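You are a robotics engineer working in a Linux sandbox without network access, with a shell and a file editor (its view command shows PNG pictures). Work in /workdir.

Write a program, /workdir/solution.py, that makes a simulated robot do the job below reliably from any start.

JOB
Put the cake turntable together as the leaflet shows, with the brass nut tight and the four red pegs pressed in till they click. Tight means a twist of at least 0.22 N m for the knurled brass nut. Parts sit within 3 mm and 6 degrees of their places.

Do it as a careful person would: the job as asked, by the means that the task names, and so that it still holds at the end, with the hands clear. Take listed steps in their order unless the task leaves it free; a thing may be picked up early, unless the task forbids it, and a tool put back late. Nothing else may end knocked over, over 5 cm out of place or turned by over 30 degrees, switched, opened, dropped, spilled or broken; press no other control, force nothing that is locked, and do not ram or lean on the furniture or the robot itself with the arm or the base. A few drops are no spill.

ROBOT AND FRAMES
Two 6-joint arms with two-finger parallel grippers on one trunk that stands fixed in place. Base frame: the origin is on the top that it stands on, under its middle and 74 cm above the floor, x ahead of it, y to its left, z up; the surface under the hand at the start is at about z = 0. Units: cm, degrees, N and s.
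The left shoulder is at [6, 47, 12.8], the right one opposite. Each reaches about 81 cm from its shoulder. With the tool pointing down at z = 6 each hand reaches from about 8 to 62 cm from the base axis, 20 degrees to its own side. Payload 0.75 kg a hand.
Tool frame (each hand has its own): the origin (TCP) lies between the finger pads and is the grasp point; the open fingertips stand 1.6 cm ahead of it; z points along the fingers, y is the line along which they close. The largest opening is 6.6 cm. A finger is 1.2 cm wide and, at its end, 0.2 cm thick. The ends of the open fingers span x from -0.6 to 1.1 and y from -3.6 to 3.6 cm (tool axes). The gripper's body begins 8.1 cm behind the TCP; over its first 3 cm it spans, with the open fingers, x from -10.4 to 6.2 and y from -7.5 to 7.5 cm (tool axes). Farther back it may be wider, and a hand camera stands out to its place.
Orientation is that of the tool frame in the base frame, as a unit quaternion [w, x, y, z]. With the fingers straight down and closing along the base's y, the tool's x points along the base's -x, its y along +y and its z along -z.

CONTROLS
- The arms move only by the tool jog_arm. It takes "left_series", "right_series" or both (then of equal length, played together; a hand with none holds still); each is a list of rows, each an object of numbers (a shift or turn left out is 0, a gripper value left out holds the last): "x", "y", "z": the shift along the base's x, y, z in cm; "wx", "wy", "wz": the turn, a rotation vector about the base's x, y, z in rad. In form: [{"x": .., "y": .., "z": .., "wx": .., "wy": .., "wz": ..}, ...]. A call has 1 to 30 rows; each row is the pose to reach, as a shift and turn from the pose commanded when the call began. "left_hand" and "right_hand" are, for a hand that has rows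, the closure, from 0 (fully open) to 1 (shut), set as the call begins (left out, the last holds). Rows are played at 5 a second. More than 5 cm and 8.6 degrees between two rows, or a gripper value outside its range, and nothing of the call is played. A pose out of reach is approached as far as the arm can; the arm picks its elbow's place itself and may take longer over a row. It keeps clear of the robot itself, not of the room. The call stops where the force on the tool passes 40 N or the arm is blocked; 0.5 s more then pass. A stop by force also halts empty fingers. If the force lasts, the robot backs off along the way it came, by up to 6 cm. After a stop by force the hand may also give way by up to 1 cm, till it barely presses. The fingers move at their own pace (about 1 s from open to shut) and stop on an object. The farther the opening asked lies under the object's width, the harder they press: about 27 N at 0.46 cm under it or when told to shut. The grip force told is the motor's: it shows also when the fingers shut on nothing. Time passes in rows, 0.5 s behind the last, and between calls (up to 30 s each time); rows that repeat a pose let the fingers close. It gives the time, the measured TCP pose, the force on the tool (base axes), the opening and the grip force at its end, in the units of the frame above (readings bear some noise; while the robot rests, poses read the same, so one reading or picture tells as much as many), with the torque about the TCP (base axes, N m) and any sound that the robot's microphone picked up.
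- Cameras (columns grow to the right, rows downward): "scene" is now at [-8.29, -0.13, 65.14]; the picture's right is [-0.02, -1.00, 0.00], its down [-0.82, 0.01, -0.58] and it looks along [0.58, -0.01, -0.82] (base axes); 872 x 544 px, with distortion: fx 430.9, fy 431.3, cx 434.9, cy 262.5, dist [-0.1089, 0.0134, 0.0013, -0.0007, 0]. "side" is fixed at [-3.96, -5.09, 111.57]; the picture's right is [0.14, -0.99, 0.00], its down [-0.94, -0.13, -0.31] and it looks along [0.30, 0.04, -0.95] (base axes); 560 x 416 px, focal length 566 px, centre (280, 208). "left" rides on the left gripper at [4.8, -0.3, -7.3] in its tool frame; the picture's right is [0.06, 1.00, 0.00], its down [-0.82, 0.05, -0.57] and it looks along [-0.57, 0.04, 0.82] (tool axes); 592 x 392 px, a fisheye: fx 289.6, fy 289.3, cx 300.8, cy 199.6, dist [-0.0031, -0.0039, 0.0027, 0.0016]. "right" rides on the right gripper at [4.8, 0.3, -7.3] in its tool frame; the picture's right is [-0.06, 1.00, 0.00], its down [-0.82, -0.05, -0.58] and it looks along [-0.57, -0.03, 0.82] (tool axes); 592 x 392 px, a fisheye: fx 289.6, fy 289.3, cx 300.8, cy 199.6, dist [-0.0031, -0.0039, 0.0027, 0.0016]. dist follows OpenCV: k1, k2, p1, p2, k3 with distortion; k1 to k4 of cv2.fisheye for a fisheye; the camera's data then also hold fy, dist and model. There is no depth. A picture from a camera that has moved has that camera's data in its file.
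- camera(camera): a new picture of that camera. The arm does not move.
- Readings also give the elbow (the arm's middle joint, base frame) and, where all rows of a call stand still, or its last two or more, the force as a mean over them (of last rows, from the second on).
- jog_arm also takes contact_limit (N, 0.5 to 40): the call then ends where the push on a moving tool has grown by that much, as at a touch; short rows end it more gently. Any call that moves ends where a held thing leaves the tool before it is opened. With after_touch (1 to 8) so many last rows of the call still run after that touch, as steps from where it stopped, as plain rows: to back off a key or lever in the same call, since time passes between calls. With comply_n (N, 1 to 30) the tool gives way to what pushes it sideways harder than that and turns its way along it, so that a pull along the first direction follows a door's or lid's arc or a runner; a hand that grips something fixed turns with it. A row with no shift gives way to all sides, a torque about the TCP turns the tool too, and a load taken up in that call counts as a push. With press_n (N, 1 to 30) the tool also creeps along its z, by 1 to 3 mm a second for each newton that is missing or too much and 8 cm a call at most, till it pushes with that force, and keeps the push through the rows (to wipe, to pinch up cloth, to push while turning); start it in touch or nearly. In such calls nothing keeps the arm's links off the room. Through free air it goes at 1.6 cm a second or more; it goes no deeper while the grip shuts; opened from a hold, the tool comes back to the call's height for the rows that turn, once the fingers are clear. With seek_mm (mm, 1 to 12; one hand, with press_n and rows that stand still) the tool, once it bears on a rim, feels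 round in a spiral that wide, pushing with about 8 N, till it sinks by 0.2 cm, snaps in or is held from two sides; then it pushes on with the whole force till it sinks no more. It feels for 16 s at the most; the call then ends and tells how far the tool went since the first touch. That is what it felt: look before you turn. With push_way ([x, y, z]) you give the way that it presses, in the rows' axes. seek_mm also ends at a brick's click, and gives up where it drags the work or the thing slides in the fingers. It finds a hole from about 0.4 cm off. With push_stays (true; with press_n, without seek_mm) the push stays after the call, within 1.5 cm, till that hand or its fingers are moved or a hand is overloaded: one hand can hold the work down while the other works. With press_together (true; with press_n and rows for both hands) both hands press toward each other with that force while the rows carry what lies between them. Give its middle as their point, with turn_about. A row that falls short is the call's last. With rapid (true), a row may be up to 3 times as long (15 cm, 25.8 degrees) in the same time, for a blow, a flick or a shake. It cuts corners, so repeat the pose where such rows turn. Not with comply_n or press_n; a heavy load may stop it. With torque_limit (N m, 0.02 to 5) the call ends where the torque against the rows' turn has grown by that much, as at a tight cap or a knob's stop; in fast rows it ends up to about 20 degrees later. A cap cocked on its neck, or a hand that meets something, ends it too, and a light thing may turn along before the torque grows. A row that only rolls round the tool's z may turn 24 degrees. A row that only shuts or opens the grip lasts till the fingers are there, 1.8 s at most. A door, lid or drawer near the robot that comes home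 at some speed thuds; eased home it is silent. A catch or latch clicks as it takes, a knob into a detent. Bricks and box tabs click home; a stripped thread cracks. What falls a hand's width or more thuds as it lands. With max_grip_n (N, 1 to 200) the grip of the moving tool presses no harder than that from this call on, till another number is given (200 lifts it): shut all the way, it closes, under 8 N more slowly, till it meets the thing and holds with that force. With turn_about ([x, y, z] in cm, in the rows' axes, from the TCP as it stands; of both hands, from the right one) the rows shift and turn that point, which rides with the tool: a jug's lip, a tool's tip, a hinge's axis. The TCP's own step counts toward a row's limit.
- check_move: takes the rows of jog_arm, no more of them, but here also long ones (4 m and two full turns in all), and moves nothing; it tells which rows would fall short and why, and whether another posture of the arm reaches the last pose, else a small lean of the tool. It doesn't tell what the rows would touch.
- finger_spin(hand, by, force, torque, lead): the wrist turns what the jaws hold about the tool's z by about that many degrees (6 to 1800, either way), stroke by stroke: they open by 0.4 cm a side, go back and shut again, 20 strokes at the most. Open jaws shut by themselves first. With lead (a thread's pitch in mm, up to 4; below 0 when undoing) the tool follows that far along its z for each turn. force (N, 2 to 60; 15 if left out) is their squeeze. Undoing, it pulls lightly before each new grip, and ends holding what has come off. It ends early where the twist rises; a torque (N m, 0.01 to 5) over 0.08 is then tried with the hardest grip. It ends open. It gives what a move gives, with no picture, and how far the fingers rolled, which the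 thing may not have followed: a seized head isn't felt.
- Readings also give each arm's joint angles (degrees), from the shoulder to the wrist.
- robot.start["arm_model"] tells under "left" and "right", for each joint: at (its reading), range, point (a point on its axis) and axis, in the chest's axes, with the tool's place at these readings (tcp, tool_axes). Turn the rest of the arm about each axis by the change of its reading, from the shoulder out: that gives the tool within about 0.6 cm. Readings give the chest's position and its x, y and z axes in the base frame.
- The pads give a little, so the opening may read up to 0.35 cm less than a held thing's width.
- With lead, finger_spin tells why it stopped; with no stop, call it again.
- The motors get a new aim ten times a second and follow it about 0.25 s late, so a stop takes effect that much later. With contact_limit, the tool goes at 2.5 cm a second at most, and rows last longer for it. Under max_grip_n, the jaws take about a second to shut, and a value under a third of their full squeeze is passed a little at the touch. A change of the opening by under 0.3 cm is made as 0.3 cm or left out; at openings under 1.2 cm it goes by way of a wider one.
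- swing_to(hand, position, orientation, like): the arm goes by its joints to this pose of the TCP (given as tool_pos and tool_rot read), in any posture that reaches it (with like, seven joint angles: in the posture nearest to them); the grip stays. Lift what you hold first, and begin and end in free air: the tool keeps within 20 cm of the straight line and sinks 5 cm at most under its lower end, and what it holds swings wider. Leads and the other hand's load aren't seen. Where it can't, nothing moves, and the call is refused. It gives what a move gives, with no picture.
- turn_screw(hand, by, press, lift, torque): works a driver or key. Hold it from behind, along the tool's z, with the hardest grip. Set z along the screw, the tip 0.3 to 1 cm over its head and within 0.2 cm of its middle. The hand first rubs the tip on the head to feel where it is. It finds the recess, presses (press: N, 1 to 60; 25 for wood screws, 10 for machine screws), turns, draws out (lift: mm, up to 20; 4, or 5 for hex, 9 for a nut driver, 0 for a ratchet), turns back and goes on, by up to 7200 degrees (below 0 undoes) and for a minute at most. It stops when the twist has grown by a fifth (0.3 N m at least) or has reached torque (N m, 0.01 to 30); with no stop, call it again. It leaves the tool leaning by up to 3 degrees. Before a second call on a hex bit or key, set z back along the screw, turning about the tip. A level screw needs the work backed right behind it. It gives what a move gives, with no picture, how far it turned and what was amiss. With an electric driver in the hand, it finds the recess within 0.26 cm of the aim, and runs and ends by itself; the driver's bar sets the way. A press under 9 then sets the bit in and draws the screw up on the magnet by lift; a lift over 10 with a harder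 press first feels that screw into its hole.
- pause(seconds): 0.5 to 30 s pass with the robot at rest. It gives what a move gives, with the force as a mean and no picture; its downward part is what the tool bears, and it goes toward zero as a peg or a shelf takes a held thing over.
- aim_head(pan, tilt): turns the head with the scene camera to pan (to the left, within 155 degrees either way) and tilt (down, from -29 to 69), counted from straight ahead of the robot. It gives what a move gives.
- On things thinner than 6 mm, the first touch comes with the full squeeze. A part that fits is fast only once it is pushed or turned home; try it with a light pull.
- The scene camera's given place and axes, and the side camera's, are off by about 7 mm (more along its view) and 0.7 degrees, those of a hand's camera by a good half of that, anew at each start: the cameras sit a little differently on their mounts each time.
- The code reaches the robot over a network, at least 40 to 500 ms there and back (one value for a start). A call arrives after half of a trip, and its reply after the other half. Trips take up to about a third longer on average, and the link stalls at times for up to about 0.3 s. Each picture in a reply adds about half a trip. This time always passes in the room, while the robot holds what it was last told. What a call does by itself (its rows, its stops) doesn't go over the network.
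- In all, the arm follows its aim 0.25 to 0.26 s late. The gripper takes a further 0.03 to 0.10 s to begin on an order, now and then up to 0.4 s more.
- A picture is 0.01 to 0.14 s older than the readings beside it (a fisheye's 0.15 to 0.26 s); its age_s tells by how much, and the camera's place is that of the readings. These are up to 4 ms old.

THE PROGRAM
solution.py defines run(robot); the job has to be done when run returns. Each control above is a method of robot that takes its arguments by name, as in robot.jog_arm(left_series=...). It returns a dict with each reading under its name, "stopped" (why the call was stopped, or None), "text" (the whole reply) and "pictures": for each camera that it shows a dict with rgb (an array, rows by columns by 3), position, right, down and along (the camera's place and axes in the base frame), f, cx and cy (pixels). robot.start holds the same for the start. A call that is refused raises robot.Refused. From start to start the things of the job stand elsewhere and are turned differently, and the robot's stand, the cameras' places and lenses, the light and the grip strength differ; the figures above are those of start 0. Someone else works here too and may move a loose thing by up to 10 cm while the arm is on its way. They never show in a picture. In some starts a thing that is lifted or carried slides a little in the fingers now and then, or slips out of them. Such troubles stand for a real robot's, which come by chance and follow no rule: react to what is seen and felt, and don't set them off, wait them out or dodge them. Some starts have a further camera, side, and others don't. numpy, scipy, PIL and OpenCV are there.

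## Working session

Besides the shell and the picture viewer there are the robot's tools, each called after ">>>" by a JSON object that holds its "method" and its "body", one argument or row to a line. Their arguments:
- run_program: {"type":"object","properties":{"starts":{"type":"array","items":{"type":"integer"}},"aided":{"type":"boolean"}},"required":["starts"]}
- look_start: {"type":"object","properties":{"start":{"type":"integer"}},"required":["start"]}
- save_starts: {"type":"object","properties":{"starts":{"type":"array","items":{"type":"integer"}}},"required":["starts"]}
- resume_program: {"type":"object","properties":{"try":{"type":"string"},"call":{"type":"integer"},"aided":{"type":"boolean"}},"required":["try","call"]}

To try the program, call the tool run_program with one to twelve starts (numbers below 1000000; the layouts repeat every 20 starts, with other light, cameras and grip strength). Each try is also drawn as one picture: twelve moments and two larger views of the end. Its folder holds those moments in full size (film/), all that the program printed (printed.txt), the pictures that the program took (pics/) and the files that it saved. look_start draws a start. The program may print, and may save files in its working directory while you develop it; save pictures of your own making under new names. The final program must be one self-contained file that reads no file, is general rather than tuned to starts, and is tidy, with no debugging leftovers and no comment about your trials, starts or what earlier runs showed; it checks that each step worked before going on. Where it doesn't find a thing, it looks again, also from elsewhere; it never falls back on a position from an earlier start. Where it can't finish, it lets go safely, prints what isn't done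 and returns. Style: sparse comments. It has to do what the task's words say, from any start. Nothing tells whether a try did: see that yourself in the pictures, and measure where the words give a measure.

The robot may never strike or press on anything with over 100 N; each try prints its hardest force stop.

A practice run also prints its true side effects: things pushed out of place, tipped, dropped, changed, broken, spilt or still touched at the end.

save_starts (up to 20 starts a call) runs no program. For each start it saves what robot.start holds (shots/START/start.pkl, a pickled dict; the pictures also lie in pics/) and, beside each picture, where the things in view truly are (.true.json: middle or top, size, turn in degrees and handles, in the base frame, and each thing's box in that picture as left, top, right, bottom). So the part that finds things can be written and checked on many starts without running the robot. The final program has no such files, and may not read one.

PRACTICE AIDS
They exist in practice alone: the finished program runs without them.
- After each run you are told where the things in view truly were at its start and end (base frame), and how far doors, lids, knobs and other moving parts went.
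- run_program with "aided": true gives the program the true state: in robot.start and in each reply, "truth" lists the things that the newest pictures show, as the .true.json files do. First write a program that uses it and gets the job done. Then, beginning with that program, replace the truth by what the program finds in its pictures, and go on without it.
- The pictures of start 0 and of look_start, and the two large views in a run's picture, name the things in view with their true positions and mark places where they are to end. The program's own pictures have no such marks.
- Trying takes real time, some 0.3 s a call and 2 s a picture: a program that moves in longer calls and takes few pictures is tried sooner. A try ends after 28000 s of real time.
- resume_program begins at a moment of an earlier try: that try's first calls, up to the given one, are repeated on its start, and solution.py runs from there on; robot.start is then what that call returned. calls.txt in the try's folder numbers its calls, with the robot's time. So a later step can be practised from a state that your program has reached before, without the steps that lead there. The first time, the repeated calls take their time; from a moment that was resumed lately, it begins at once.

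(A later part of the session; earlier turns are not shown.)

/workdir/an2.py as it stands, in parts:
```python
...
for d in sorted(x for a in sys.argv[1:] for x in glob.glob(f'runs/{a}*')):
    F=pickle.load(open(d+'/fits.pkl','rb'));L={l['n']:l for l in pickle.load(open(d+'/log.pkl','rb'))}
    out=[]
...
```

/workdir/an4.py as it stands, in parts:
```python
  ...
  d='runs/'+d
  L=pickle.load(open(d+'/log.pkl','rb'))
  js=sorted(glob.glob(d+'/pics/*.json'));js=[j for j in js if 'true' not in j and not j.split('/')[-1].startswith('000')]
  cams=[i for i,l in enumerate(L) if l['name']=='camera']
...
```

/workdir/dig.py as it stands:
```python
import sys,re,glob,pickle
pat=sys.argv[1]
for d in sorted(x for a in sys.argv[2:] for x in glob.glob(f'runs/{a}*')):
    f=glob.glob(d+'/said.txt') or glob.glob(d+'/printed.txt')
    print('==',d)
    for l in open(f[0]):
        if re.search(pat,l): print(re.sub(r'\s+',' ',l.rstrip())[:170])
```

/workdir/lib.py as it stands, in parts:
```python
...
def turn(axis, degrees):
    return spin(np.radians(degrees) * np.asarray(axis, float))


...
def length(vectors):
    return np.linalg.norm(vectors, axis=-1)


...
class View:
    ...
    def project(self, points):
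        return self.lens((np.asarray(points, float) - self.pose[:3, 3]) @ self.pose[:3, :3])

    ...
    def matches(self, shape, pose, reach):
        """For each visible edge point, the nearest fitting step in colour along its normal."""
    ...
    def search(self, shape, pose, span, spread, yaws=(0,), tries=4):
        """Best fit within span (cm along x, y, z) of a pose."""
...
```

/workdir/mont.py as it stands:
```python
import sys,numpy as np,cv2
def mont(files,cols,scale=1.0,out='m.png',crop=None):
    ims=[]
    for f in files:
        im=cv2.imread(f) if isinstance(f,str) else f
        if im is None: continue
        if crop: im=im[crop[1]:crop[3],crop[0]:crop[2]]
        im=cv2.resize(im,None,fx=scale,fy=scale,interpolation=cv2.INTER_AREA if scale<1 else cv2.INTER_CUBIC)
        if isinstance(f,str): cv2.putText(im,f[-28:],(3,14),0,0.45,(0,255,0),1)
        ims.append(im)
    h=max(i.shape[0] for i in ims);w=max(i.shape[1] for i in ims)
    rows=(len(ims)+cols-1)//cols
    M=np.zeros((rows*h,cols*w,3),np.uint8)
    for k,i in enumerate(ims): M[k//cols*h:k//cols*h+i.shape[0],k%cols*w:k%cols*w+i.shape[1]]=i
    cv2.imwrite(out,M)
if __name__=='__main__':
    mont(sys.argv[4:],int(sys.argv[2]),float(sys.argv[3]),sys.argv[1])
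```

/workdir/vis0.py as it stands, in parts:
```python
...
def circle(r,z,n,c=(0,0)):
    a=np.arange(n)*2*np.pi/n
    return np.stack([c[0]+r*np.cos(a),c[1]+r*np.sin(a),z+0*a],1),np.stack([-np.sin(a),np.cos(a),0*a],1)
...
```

View /workdir/m1.png

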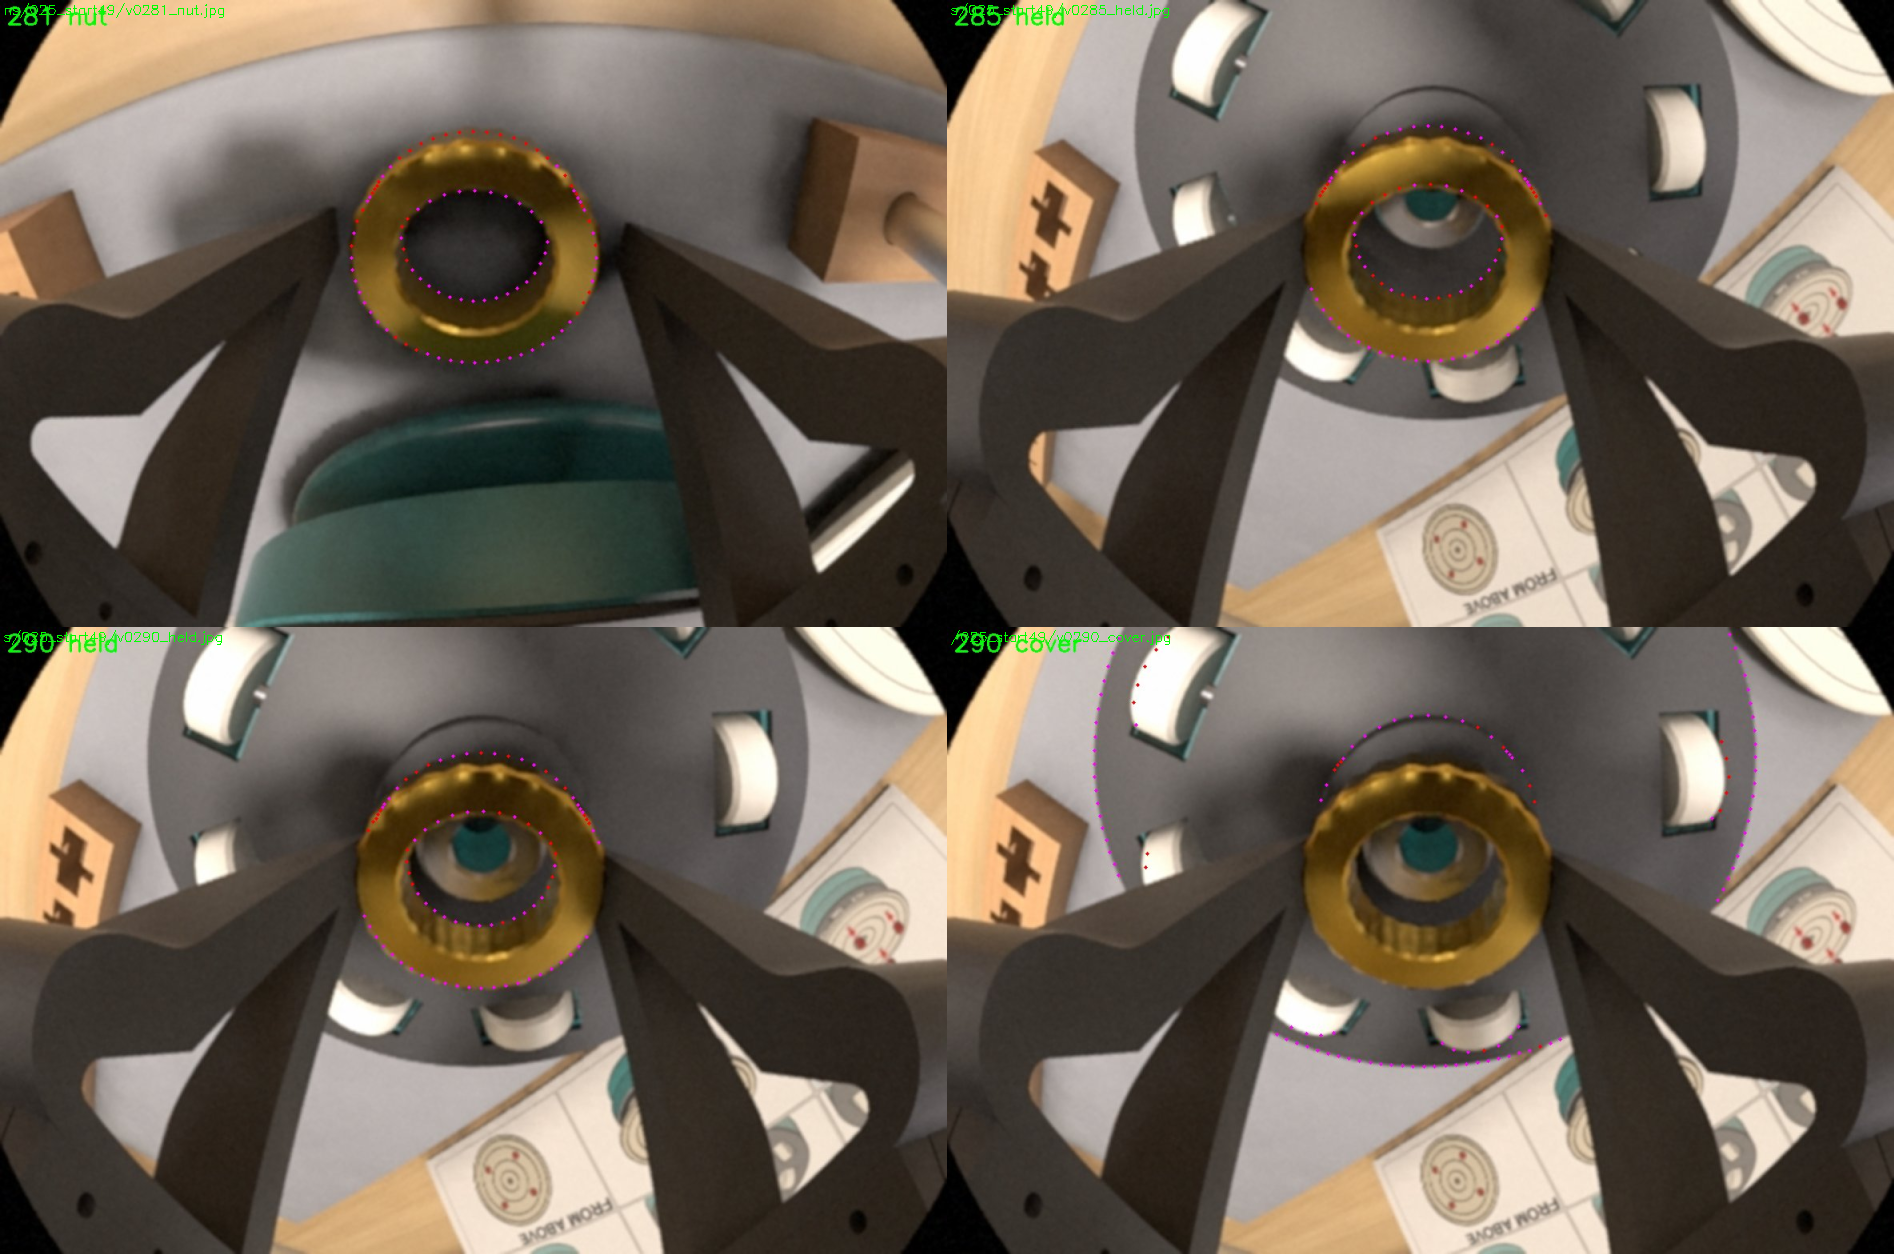

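View /workdir/m2.png

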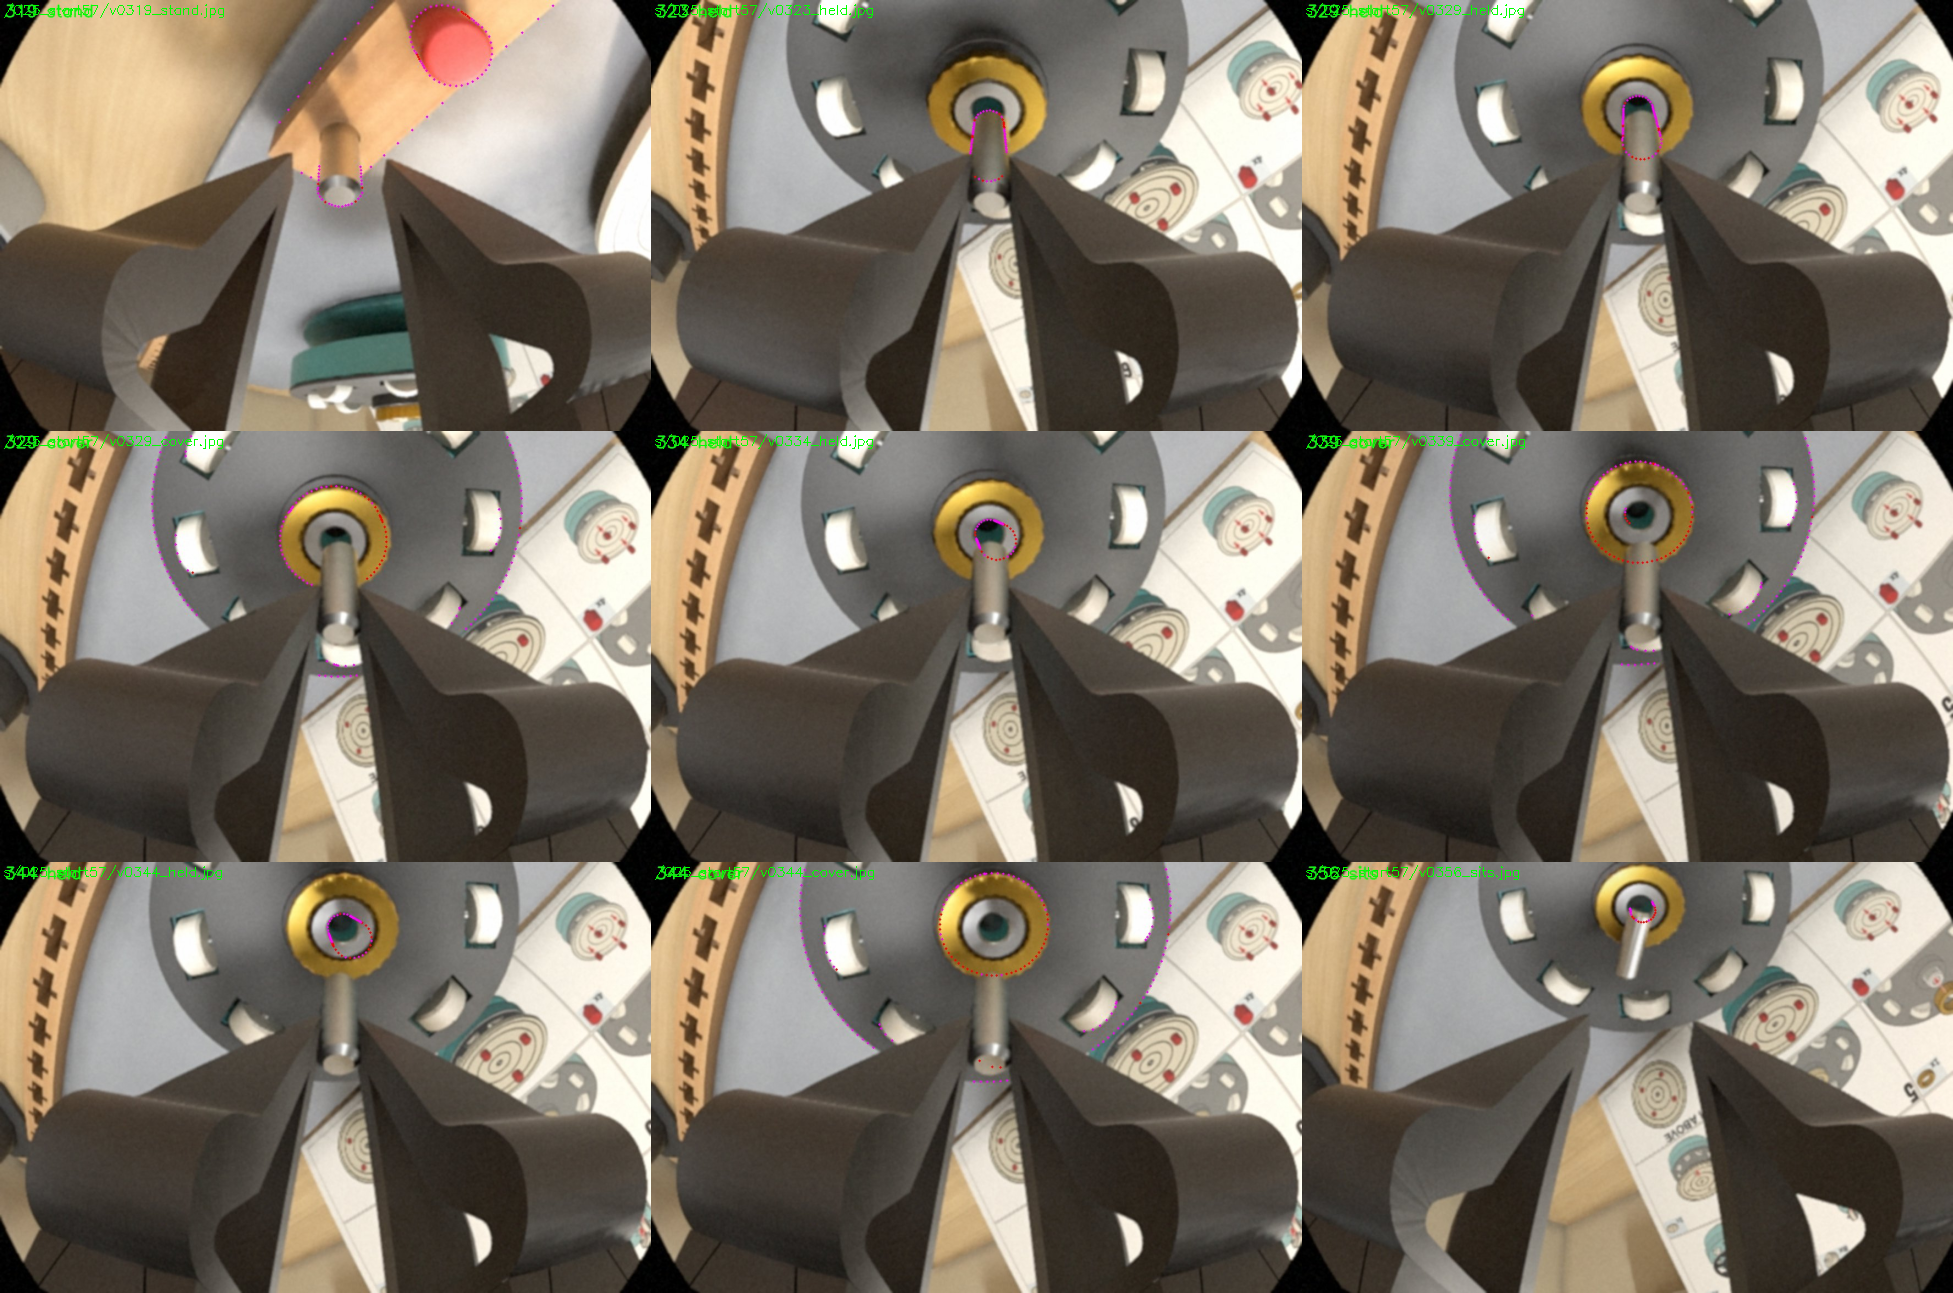

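```bash
cd /workdir && cat > an5.py <<'E'
import glob,re,sys,numpy as np
np.set_printoptions(precision=2,suppress=True,linewidth=220)
for f in sorted(x for a in sys.argv[2:] for x in glob.glob(f'runs/{a}*/said.txt')):
    step=None;out=[]
    for l in open(f):
        m=re.search(r'===== (\w+)',l)
        if m: step=m[1]
        if step!=sys.argv[1]: continue
        m=re.search(r'held \[([^]]*)\] (\d+) ([\d.]+)',l)
        if m: v=np.array(m[1].split(),float);out.append(f'[{v[0]:.2f} {v[2]:.2f} {v[4]:.1f}|{m[3]}]')
        m=re.search(r'left nut .*\] (\d+) ([\d.]+) \[',l)
        if m: out.append(m[2])
        m=re.search(r'nut sunk (.*)',l)
        if m: out.append('sunk '+m[1])
        m=re.search(r'\] nut \[([^]]*)\] (\d+) ([\d.]+)',l)
        if m: v=np.array(m[1].split(),float);out.append(f'<{np.hypot(*v[:2]):.2f} {v[2]-2.3:.2f}|{m[3]}>')
    print(f[5:16],*out[:14])
E
python3 an5.py fit_nut 024 025; python3 an5.py fit_spindle 024 025 023
```

```text
024_start24 0.77 0.78 0.84 [-0.03 -0.06 -0.3|0.76] [0.00 0.00 0.0|0.85] sunk 0.89 <0.09 0.63|0.69> <0.08 0.40|0.75> <0.13 0.36|0.79> <0.08 0.11|0.76> <0.10 0.17|0.72> <0.19 0.13|0.71> <0.17 0.13|0.65>
024_start27 0.79 0.79 0.77 [-0.02 -0.10 0.2|0.81] [0.00 -0.09 -0.1|0.8] sunk 1.06 <0.03 0.84|0.9> <0.07 0.53|0.79> <0.13 0.36|0.82> <0.12 0.27|0.8> <0.10 0.14|0.84> <0.08 0.11|0.84>
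025_start40 0.76 0.78 0.78 [0.00 0.00 0.0|0.77] [-0.01 -0.01 0.3|0.79] sunk 0.79 <0.17 0.62|0.75> <0.16 0.43|0.76> <0.21 0.41|0.76> <0.20 0.31|0.88> <0.09 0.15|0.69> <0.12 0.18|0.64>
025_start41 0.78 0.78 0.88 [0.00 0.00 0.0|0.7] [0.02 -0.02 0.1|0.76] sunk 0.98 <0.07 0.62|0.69> <0.12 0.43|0.68> <0.14 0.28|0.75> <0.16 0.10|0.75> <0.17 0.19|0.74>
025_start42 0.82 0.85 0.79 [0.06 -0.01 0.1|0.86] [0.05 -0.02 -0.2|0.82] sunk 0.88 <0.22 0.75|0.85> <0.18 0.45|0.81> <0.18 0.28|0.79> <0.22 0.08|0.85> <0.18 0.23|0.79>
025_start43 0.78 0.84 0.88 [-0.03 0.01 0.3|0.78] [-0.02 -0.00 0.1|0.8] [-0.02 -0.01 0.2|0.81] sunk 0.96 <0.03 0.62|0.82> <0.01 0.43|0.72> <0.11 0.37|0.72> <0.14 0.25|0.82> <0.12 0.18|0.76>
025_start45
025_start46 0.8 0.67 0.68 [0.00 0.00 0.0|0.8] [0.00 0.00 0.0|0.79] sunk 0.91 <0.06 0.67|0.82> <0.07 0.55|0.84> <0.04 0.34|0.78> <0.14 0.40|0.78> <0.10 0.23|0.86> <0.13 0.24|0.77>
025_start48 0.81 0.72 0.76 [0.00 0.00 0.0|0.76] [-0.01 0.00 0.1|0.83] sunk 0.92 <0.14 0.62|0.8> <0.16 0.59|0.85> <0.14 0.27|0.8> <0.15 0.24|0.81> <0.15 0.28|0.87>
025_start49 0.72 0.63 0.64 [0.00 0.00 0.0|0.69] [0.00 0.00 0.0|0.72] sunk 1.05 <1.04 0.68|0.47> <1.08 0.68|0.43> <1.91 0.20|0.42> <2.42 0.54|0.43> <1.63 1.11|0.25> <1.07 1.02|0.24> <0.72 0.57|0.22> <0.47 0.26|0.21>
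025_start50 0.8 0.72 0.73 [-0.07 -0.14 -0.4|0.76] [-0.07 -0.15 -0.3|0.77] sunk 0.83 <0.11 0.58|0.85> <0.12 0.55|0.88> <0.06 0.28|0.84> <0.08 0.09|0.83> <0.09 0.14|0.66>
025_start51 0.79 0.79 0.7
025_start55
025_start57 0.76 0.76 0.68 [0.00 0.00 0.0|0.72] [0.01 -0.02 -0.1|0.77] sunk 0.87 <0.13 0.61|0.81> <0.14 0.67|0.72> <0.16 0.46|0.79> <0.17 0.33|0.76> <0.09 0.14|0.61> <0.11 0.17|0.64>
023_start23 [-0.17 -0.12 0.6|0.87] [0.00 0.00 0.0|0.69] [-0.15 -0.02 -0.9|0.81]
023_start24 [-0.02 -0.01 -0.2|0.86] [-0.04 -0.03 0.7|0.76]
023_start25 [-0.03 0.02 -0.4|0.89] [-0.02 0.02 -0.2|0.91]
023_start26
023_start27
023_start30 [-0.05 -0.08 0.0|0.9] [0.00 0.00 0.0|0.82]
023_start31 [-0.02 -0.02 0.6|0.82] [-0.00 -0.04 0.6|0.82]
023_start32 [-0.06 -0.08 0.0|0.9] [-0.07 -0.11 0.4|0.88]
023_start33 [-0.11 -0.06 0.3|0.83] [-0.10 -0.05 0.4|0.85]
023_start34 [-0.06 0.02 -0.5|0.93] [-0.04 -0.01 -0.5|0.78]
023_start36 [-0.06 -0.00 0.1|0.86] [-0.05 0.04 -0.1|0.94]
023_start38 [-0.03 -0.00 -0.1|0.78] [-0.01 -0.05 0.1|0.88]
024_start24 [-0.02 -0.04 0.0|0.9] [-0.04 -0.03 0.5|0.81]
024_start27 [-0.04 -0.05 0.1|0.87] [0.00 0.00 0.0|0.74] [0.00 0.00 0.0|0.77] [0.00 0.00 0.0|0.81]
025_start40 [-0.18 -0.11 0.1|0.78] [-0.19 -0.11 0.3|0.84]
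025_start41 [-0.01 0.03 0.2|0.92] [-0.01 0.03 0.3|0.88]
025_start42 [-0.20 -0.14 -0.1|0.91] [-0.20 -0.13 0.1|0.81]
025_start43 [-0.14 -0.04 0.3|0.78] [-0.12 -0.05 0.6|0.88]
025_start45
025_start46 [-0.10 -0.06 -0.1|0.92] [-0.12 -0.05 0.3|0.78]
025_start48 [-0.02 0.01 -0.2|0.81] [-0.02 -0.06 0.1|0.92] [-0.03 -0.04 0.2|0.77]
025_start49 [-0.08 0.04 -0.2|0.9] [-0.04 0.00 -0.5|0.88] [-0.07 0.06 -0.4|0.84] [0.03 0.09 -1.9|0.75] [0.03 0.10 -2.0|0.77] [0.00 0.00 0.0|0.75]
025_start50 [-0.06 0.02 -0.1|0.94] [-0.04 0.00 -0.3|0.83]
025_start51
025_start55
025_start57 [0.00 0.00 0.0|0.77] [0.00 0.00 0.0|0.82] [0.00 0.00 0.0|0.82] [0.00 0.00 0.0|0.68] [0.21 0.03 -0.6|0.78]
```

```bash
cd /workdir && cat > pic.py <<'E'
import pickle,glob,json,numpy as np,cv2
from lib import *
np.set_printoptions(precision=2,suppress=True,linewidth=200)
_C={}
def load(d):
    if d not in _C:
        js=sorted(j for j in glob.glob(d+'/pics/*.json') if 'true' not in j and not j.split('/')[-1].startswith('000'))
        _C[d]=pickle.load(open(d+'/fits.pkl','rb')),{l['n']:l for l in pickle.load(open(d+'/log.pkl','rb'))},js
    return _C[d]
def picture(j):
    p=json.load(open(j));p['rgb']=cv2.imread(j[:-5]+'.png')[:,:,::-1];return p
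def view_of(d,f):
    v=View(picture(load(d)[2][f['number']-1]));v.pose=f['camera'];v.hand=f['hand'];v.blind=cv2.imdecode(f['blind'],0).astype(np.float32);return v
def draw(v,pairs,centre=None,half=70,zoom=3,text=''):
    im=cv2.resize(np.clip(255*(v.rgb/255)**.75,0,255).astype(np.uint8)[:,:,::-1],None,fx=zoom,fy=zoom,interpolation=cv2.INTER_CUBIC)
    for shape,pose in pairs:
        pts,tg,n,found=v.matches(shape,pose,2.5);px=v.project(pts)
        for p,t,f in zip(px,tg,found): cv2.circle(im,tuple(((p+.5)*zoom).astype(int)),1,(255,0,255) if f and length(p-t)<1 else (0,0,255),-1)
    if centre is not None:
        c=(v.project(centre)*zoom).astype(int);h=half*zoom;im=cv2.copyMakeBorder(im,h,h,h,h,0)[c[1]:c[1]+2*h,c[0]:c[0]+2*h].copy()
    cv2.putText(im,text,(3,16),0,.55,(0,255,0),1);return im
E
cat > t1.py <<'E'
from pic import *
from mont import mont
ims=[]
for d in ['runs/025_start49','runs/025_start42','runs/025_start46','runs/025_start57']:
    F=load(d)[0];k=[i for i,f in enumerate(F) if f['name']=='nut']
    for f in (F[k[-1]],F[k[-1]+1],[f for f in F if f['name']=='nuttop'][0]):
        v=view_of(d,f);ims.append(draw(v,[(nut_face if f['name']=='nuttop' else nut_shape,f['poses'][0])],f['poses'][0][:3,3],95,3,d[-7:]+f['name']))
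mont(ims,3,.9,'m1.png')
E
python3 t1.py
```

```text
(no output)
```

View /workdir/m1.png

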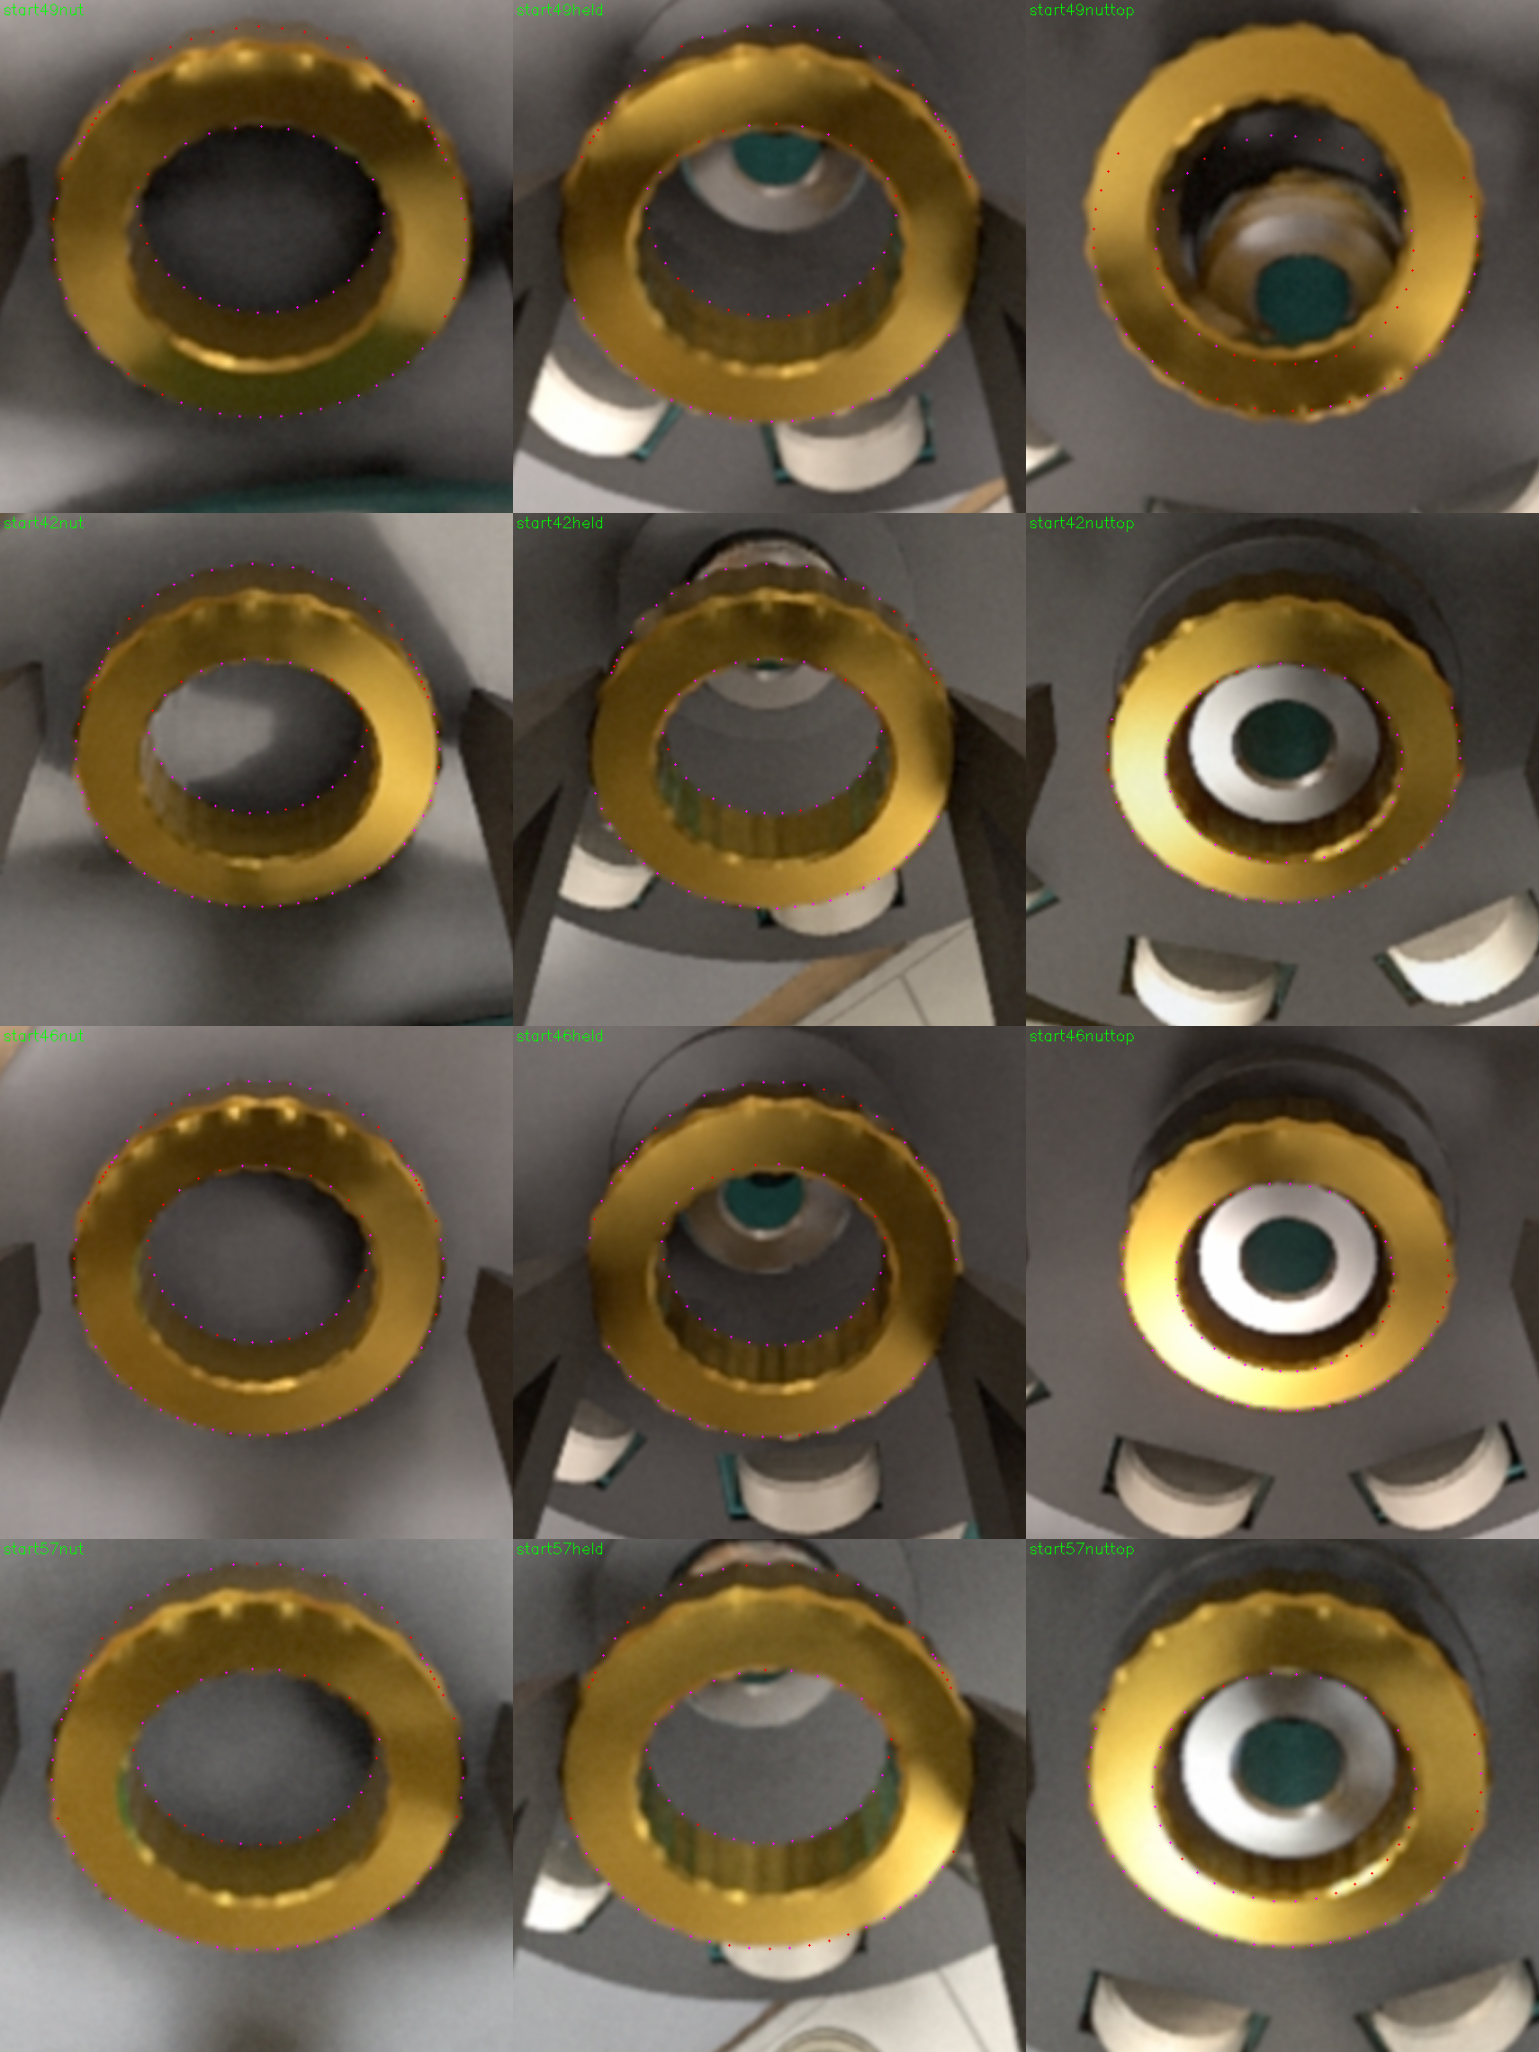

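```bash
cd /workdir && cat > an6.py <<'E'
import glob,re,sys,numpy as np
np.set_printoptions(precision=2,suppress=True,linewidth=220)
from lib import *
R=turn(Z,-50).T
rows=[]
for f in sorted(x for a in sys.argv[1:] for x in glob.glob(f'runs/{a}*/said.txt')):
    step=None;k=0;miss=0
    for l in open(f):
        m=re.search(r'===== (\w+)',l)
        if m: step=m[1];p=[]
        if step!='fit_peg': continue
        def vec(w):
            m=re.search(w+r' \[([^]]*)\]',l);return None if not m else np.array(m[1].split(),float)
        if vec('held') is not None: held=vec('held');share=float(l.split()[-2])
        if vec('settled') is not None: st=R@vec('settled')
        if vec('sunk') is not None: su=R@vec('sunk')
        if vec(r'press \d+') is not None: p.append(round(vec(r'press \d+')[2]-su[2],2))
        if 'TROUBLE' in l or ' sits ' in l:
            ok='sits' in l
            rows.append([ok,*st,*su,miss])
            if not ok or miss: print(f[9:16],k,miss,'OK  ' if ok else 'miss','held',held[[0,1,2,4]],share,'settled',st,'sunk',su,*p)
            k+=ok;miss=0 if ok else miss+1
r=np.array(rows)
for ok in(1,0):
    q=r[(r[:,0]==ok)&(r[:,-1]<2)];print(ok,len(q),q[:,1:7].mean(0),q[:,1:7].std(0))
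E
python3 an6.py 024 025; python3 an2.py 024 025
```

```text
start24 0 0 miss held [ 0.01  0.03  0.03 -0.22] 0.97 settled [-0.02  0.01 -1.11] sunk [ 0.11  0.07 -0.61] -0.01
start24 0 1 OK   held [ 0.03  0.02  0.02 -0.3 ] 0.97 settled [ 0.01 -0.02 -1.09] sunk [-0.03 -0.02 -0.6 ] 0.27 0.7
start24 1 0 miss held [-0.05  0.02  0.01 -0.33] 0.93 settled [-0.01  0.02 -1.05] sunk [-0.15  0.06 -0.69] 0.01
start24 1 1 OK   held [-0.04  0.02  0.01 -0.38] 0.9 settled [ 0.05  0.06 -0.94] sunk [-0.09 -0.04 -0.66] 0.38 0.72
start27 3 0 miss held [-0.08  0.01 -0.1  -0.3 ] 0.93 settled [ 0.03  0.02 -1.03] sunk [-0.16  0.16 -0.74] -0.01
start27 3 1 OK   held [-0.08  0.01 -0.1  -0.4 ] 0.96 settled [-0.03 -0.03 -1.14] sunk [-0.1  -0.11 -0.64] 0.32 0.64
start40 1 0 miss held [-0.08  0.   -0.08 -0.57] 0.96 settled [ 0.01 -0.02 -1.  ] sunk [-0.1   0.04 -0.65] 0.02
start40 1 1 miss held [-0.09 -0.   -0.06 -0.6 ] 0.93 settled [-0.02  0.03 -1.06] sunk [-0.03 -0.09 -0.65] -0.01
start40 1 2 OK   held [-0.08  0.   -0.07 -0.41] 0.89 settled [ 0.07  0.01 -1.01] sunk [-0.16  0.17 -0.63] 0.34 0.71
start42 2 0 miss held [ 0.    0.02 -0.01 -0.19] 0.94 settled [ 0.04 -0.02 -1.03] sunk [-0.23 -0.01 -0.71] 0.01
start42 2 1 OK   held [ 0.02  0.02 -0.02 -0.28] 1.0 settled [ 0.01 -0.03 -1.  ] sunk [-0.08 -0.02 -0.67] 0.22 0.64
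start43 0 0 miss held [ 0.02  0.01  0.04 -0.35] 0.9 settled [ 0.07 -0.02 -0.9 ] sunk [-0.23 -0.03 -0.76] 0.03
start43 0 1 miss held [ 0.02  0.02  0.05 -0.12] 0.93 settled [ 0.07  0.01 -1.02] sunk [ 0.02 -0.15 -0.68] 0.01
start43 0 2 OK   held [ 0.01  0.01  0.03 -0.2 ] 0.97 settled [ 0.03  0.01 -1.  ] sunk [-0.03 -0.   -0.66] 0.3 0.69
start50 1 0 miss held [ 0.06 -0.    0.04 -0.11] 0.93 settled [-0.15 -0.03 -1.18] sunk [-0.18 -0.01 -0.76] -0.01
start50 1 1 miss held [ 0.05  0.01  0.06 -0.15] 0.93 settled [-0.06  0.04 -1.04] sunk [-0.03  0.1  -0.74] 0.02
start50 1 2 miss held [ 0.05  0.    0.05 -0.04] 1.0 settled [ 0.02 -0.02 -1.11] sunk [-0.08  0.01 -0.73] -0.01
start50 1 3 miss held [ 0.05  0.    0.05 -0.01] 0.93 settled [-0.09  0.01 -1.12] sunk [-0.08 -0.05 -0.75] 0.02
start50 1 4 miss held [ 0.06  0.01  0.05 -0.3 ] 0.93 settled [ 0.   -0.06 -0.95] sunk [-0.18 -0.02 -0.73] -0.03
start50 1 5 OK   held [ 0.06  0.01  0.05 -0.34] 1.0 settled [-0.03 -0.09 -1.14] sunk [-0.18 -0.09 -0.77] 0.28 0.67
start50 3 0 miss held [ 0.04 -0.   -0.04 -0.44] 1.0 settled [-0.02  0.01 -1.11] sunk [-0.21 -0.03 -0.78] 0.03
start50 3 1 OK   held [ 0.03 -0.   -0.03 -0.4 ] 0.93 settled [-0.06 -0.12 -1.05] sunk [-0.06  0.02 -0.76] 0.38 0.75
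1 37 [ 0.01  0.   -1.06 -0.06 -0.   -0.65] [0.05 0.05 0.1  0.06 0.06 0.08]
0 11 [-0.    0.   -1.05 -0.11  0.01 -0.71] [0.06 0.02 0.07 0.11 0.08 0.05]
runs/024_start24 low 9 [ 0.12 -0.07 -0.02] [0.11 0.17 0.06] high [nan nan nan] [nan nan nan]
runs/024_start27 low 6 [0.03 0.04 0.08] [0.05 0.09 0.08] high [nan nan nan] [nan nan nan]
runs/025_start40 low 10 [ 0.13 -0.11  0.04] [0.07 0.12 0.14] high [nan nan nan] [nan nan nan]
runs/025_start41 low 6 [ 0.04 -0.03  0.01] [0.1  0.05 0.06] high [nan nan nan] [nan nan nan]
runs/025_start42 low 5 [-0.01 -0.03  0.06] [0.06 0.02 0.1 ] high [0.06 0.03 0.16] [0.08 0.09 0.07]
runs/025_start43 low 4 [0.03 0.1  0.05] [0.04 0.02 0.01] high [ 0.03 -0.06  0.49] [0.06 0.08 0.11]
runs/025_start46 low 5 [0.   0.01 0.02] [0.02 0.03 0.06] high [-0.12 -0.02  0.09] [0. 0. 0.]
runs/025_start48 low 5 [-0.02  0.03  0.06] [0.07 0.08 0.07] high [0.01 0.03 0.1 ] [0. 0. 0.]
runs/025_start50 low 15 [ 0.17 -0.44  0.05] [0.07 0.33 0.06] high [ 0.05 -0.02  0.15] [0.04 0.07 0.06]
runs/025_start57 low 1 [ 0.16 -0.02 -0.  ] [0. 0. 0.] high [ 0.08 -0.08  0.31] [0.07 0.08 0.14]/workdir/an2.py:22: RuntimeWarning: Mean of empty slice.
  print(d,'low',len(lo),lo[:,2:].mean(0),lo[:,2:].std(0),'high',hi[:,2:].mean(0),hi[:,2:].std(0))
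numpy/_core/_methods.py:136: RuntimeWarning: invalid value encountered in divide
  ret = um.true_divide(
numpy/_core/_methods.py:222: RuntimeWarning: Degrees of freedom <= 0 for slice
  ret = _var(a, axis=axis, dtype=dtype, out=out, ddof=ddof,
numpy/_core/_methods.py:180: RuntimeWarning: invalid value encountered in divide
  arrmean = um.true_divide(arrmean, div, out=arrmean,
numpy/_core/_methods.py:211: RuntimeWarning: invalid value encountered in divide
  ret = um.true_divide(
```

```bash
cd /workdir && python3 an2.py 025_start50 2>/dev/null; python3 dig.py 'left platter' 025_start50 | sed -n '4,24p' | cut -c1-110; ls runs/025_start50/v04[4-9]*
```

```text
runs/025_start50 low 15 [ 0.17 -0.44  0.05] [0.07 0.33 0.06] high [ 0.05 -0.02  0.15] [0.04 0.07 0.06]
[[434.     2.45   0.08  -0.05   0.05]
 [439.     1.41   0.11  -0.48   0.11]
 [444.     1.25   0.2   -0.57   0.05]
 [449.     1.28   0.15  -0.63   0.08]
 [459.     1.39   0.21  -1.     0.09]
 [476.     2.2    0.35  -1.04   0.  ]
 [481.     1.52   0.22  -0.76   0.02]
 [489.     1.44   0.19  -0.58   0.14]
 [495.     1.33   0.2   -0.62   0.03]
 [506.     2.09   0.13   0.1   -0.11]
 [511.     1.5    0.13  -0.19   0.1 ]
 [522.     2.12   0.14  -0.1   -0.08]
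 [528.     1.5    0.17  -0.27   0.1 ]
 [533.     1.48   0.21  -0.31   0.08]
 [560.     1.33   0.08  -0.09   0.03]]
[363 536s] left platter [41.75 31.82 4. ] rv[-0. 0.1 -1.2] 139 0.92 [ 0. 0.1 -0.4 -4.5 -1.1 0.8]
[403 599s] left platter [39.91 4.95 11.31] rv[ 0.1 -0. 12.3] 82 0.88 [ 0. 0.2 -1.1 -4.7 -1.3 0.6]
[409 605s] left platter [39.99 4.91 11.36] rv[ 0. 0. 11.8] 47 0.85 [ 0. 0.3 -1.1 -4.7 -1.4 0.6]
[420 618s] left platter [39.95 4.66 11.3 ] rv[-0.2 -0. 11.6] 103 0.87 [ 0. 0.3 -1.1 -4.7 -1.3 0.7]
[434 638s] left platter [40.21 4.68 11.32] rv[ 0.1 0.2 11. ] 78 0.82 [-0. 0.8 -1.7 -3.9 -1.4 0.7]
[439 642s] left platter [40.13 4.83 11.28] rv[-0.2 -0.3 8.5] 57 0.86 [-0. 0.6 -1.5 -4.1 -1.1 0.6]
[444 647s] left platter [40.06 4.88 11.26] rv[-0.1 -0.2 7.3] 56 0.89 [-0. 0.5 -1.5 -4.1 -1. 0.6]
[449 651s] left platter [40.05 4.9 11.28] rv[-0. -0.2 7.3] 59 0.92 [-0. 0.5 -1.5 -4.1 -0.9 0.6]
[459 663s] left platter [40.15 4.91 11.28] rv[-0.2 -0.1 5.1] 62 0.85 [-0. 0.5 -1.5 -4.1 -0.8 0.5]
[465 669s] left platter [40.16 5.14 11.29] rv[ 0. -0. 5.1] 62 0.84 [-0. 0.5 -1.5 -4.2 -0.8 0.6]
[476 681s] left platter [40.19 5.08 11.35] rv[-0.2 -0.2 5.1] 77 0.73 [-0. 0.5 -1.4 -4.2 -0.8 0.6]
[481 685s] left platter [40.18 4.98 11.27] rv[-0. -0.1 6.2] 70 0.77 [-0. 0.5 -1.4 -4.2 -0.7 0.6]
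[489 695s] left platter [40.18 4.95 11.29] rv[-0. -0. 8.7] 65 0.86 [-0. 0.5 -1.4 -4.2 -0.7 0.6]
[495 700s] left platter [40.09 5.01 11.28] rv[-0. -0. 8.7] 61 0.92 [-0. 0.4 -1.4 -4.2 -0.7 0.6]
[506 713s] left platter [40.14 4.95 11.33] rv[ 0.1 0.3 14.1] 79 0.8 [-0. 0.5 -1.4 -4.1 -0.8 0.5]
[511 718s] left platter [40.17 4.95 11.28] rv[ 0.1 -0.2 13. ] 62 0.82 [-0. 0.4 -1.4 -4.2 -0.8 0.5]
[522 730s] left platter [40.18 4.92 11.38] rv[ 0.4 0.2 14.8] 71 0.8 [-0. 0.5 -1.5 -4.2 -0.9 0.4]
[528 735s] left platter [40.21 4.96 11.28] rv[-0.1 -0.1 13.4] 63 0.84 [-0. 0.5 -1.5 -4.2 -0.9 0.4]
[533 740s] left platter [40.22 4.96 11.27] rv[-0.1 -0.1 13. ] 65 0.8 [-0. 0.5 -1.5 -4.2 -0.8 0.4]
[544 753s] left platter [40.19 4.91 11.34] rv[ 0.3 0. 16.7] 127 0.88 [-0. 0.5 -1.4 -4.2 -0.9 0.3]
[554 768s] left platter [39.89 5.08 11.28] rv[ 0. -0. 17.] 78 0.94 [-0. 0.3 -1.7 -4.4 -0.6 0.3]
runs/025_start50/v0444_held.jpg
runs/025_start50/v0444_platter.jpg
runs/025_start50/v0449_held.jpg
runs/025_start50/v0449_platter.jpg
runs/025_start50/v0459_held.jpg
runs/025_start50/v0459_platter.jpg
runs/025_start50/v0465_held.jpg
runs/025_start50/v0465_platter.jpg
runs/025_start50/v0476_held.jpg
runs/025_start50/v0476_platter.jpg
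runs/025_start50/v0481_held.jpg
runs/025_start50/v0481_platter.jpg
runs/025_start50/v0489_held.jpg
runs/025_start50/v0489_platter.jpg
runs/025_start50/v0495_held.jpg
runs/025_start50/v0495_platter.jpg
```

```bash
cd /workdir && r=runs/025_start50; python3 mont.py m1.png 2 0.7 $r/v0434_platter.jpg $r/v0439_platter.jpg $r/v0459_platter.jpg $r/v0476_platter.jpg
```

```text
(no output)
```

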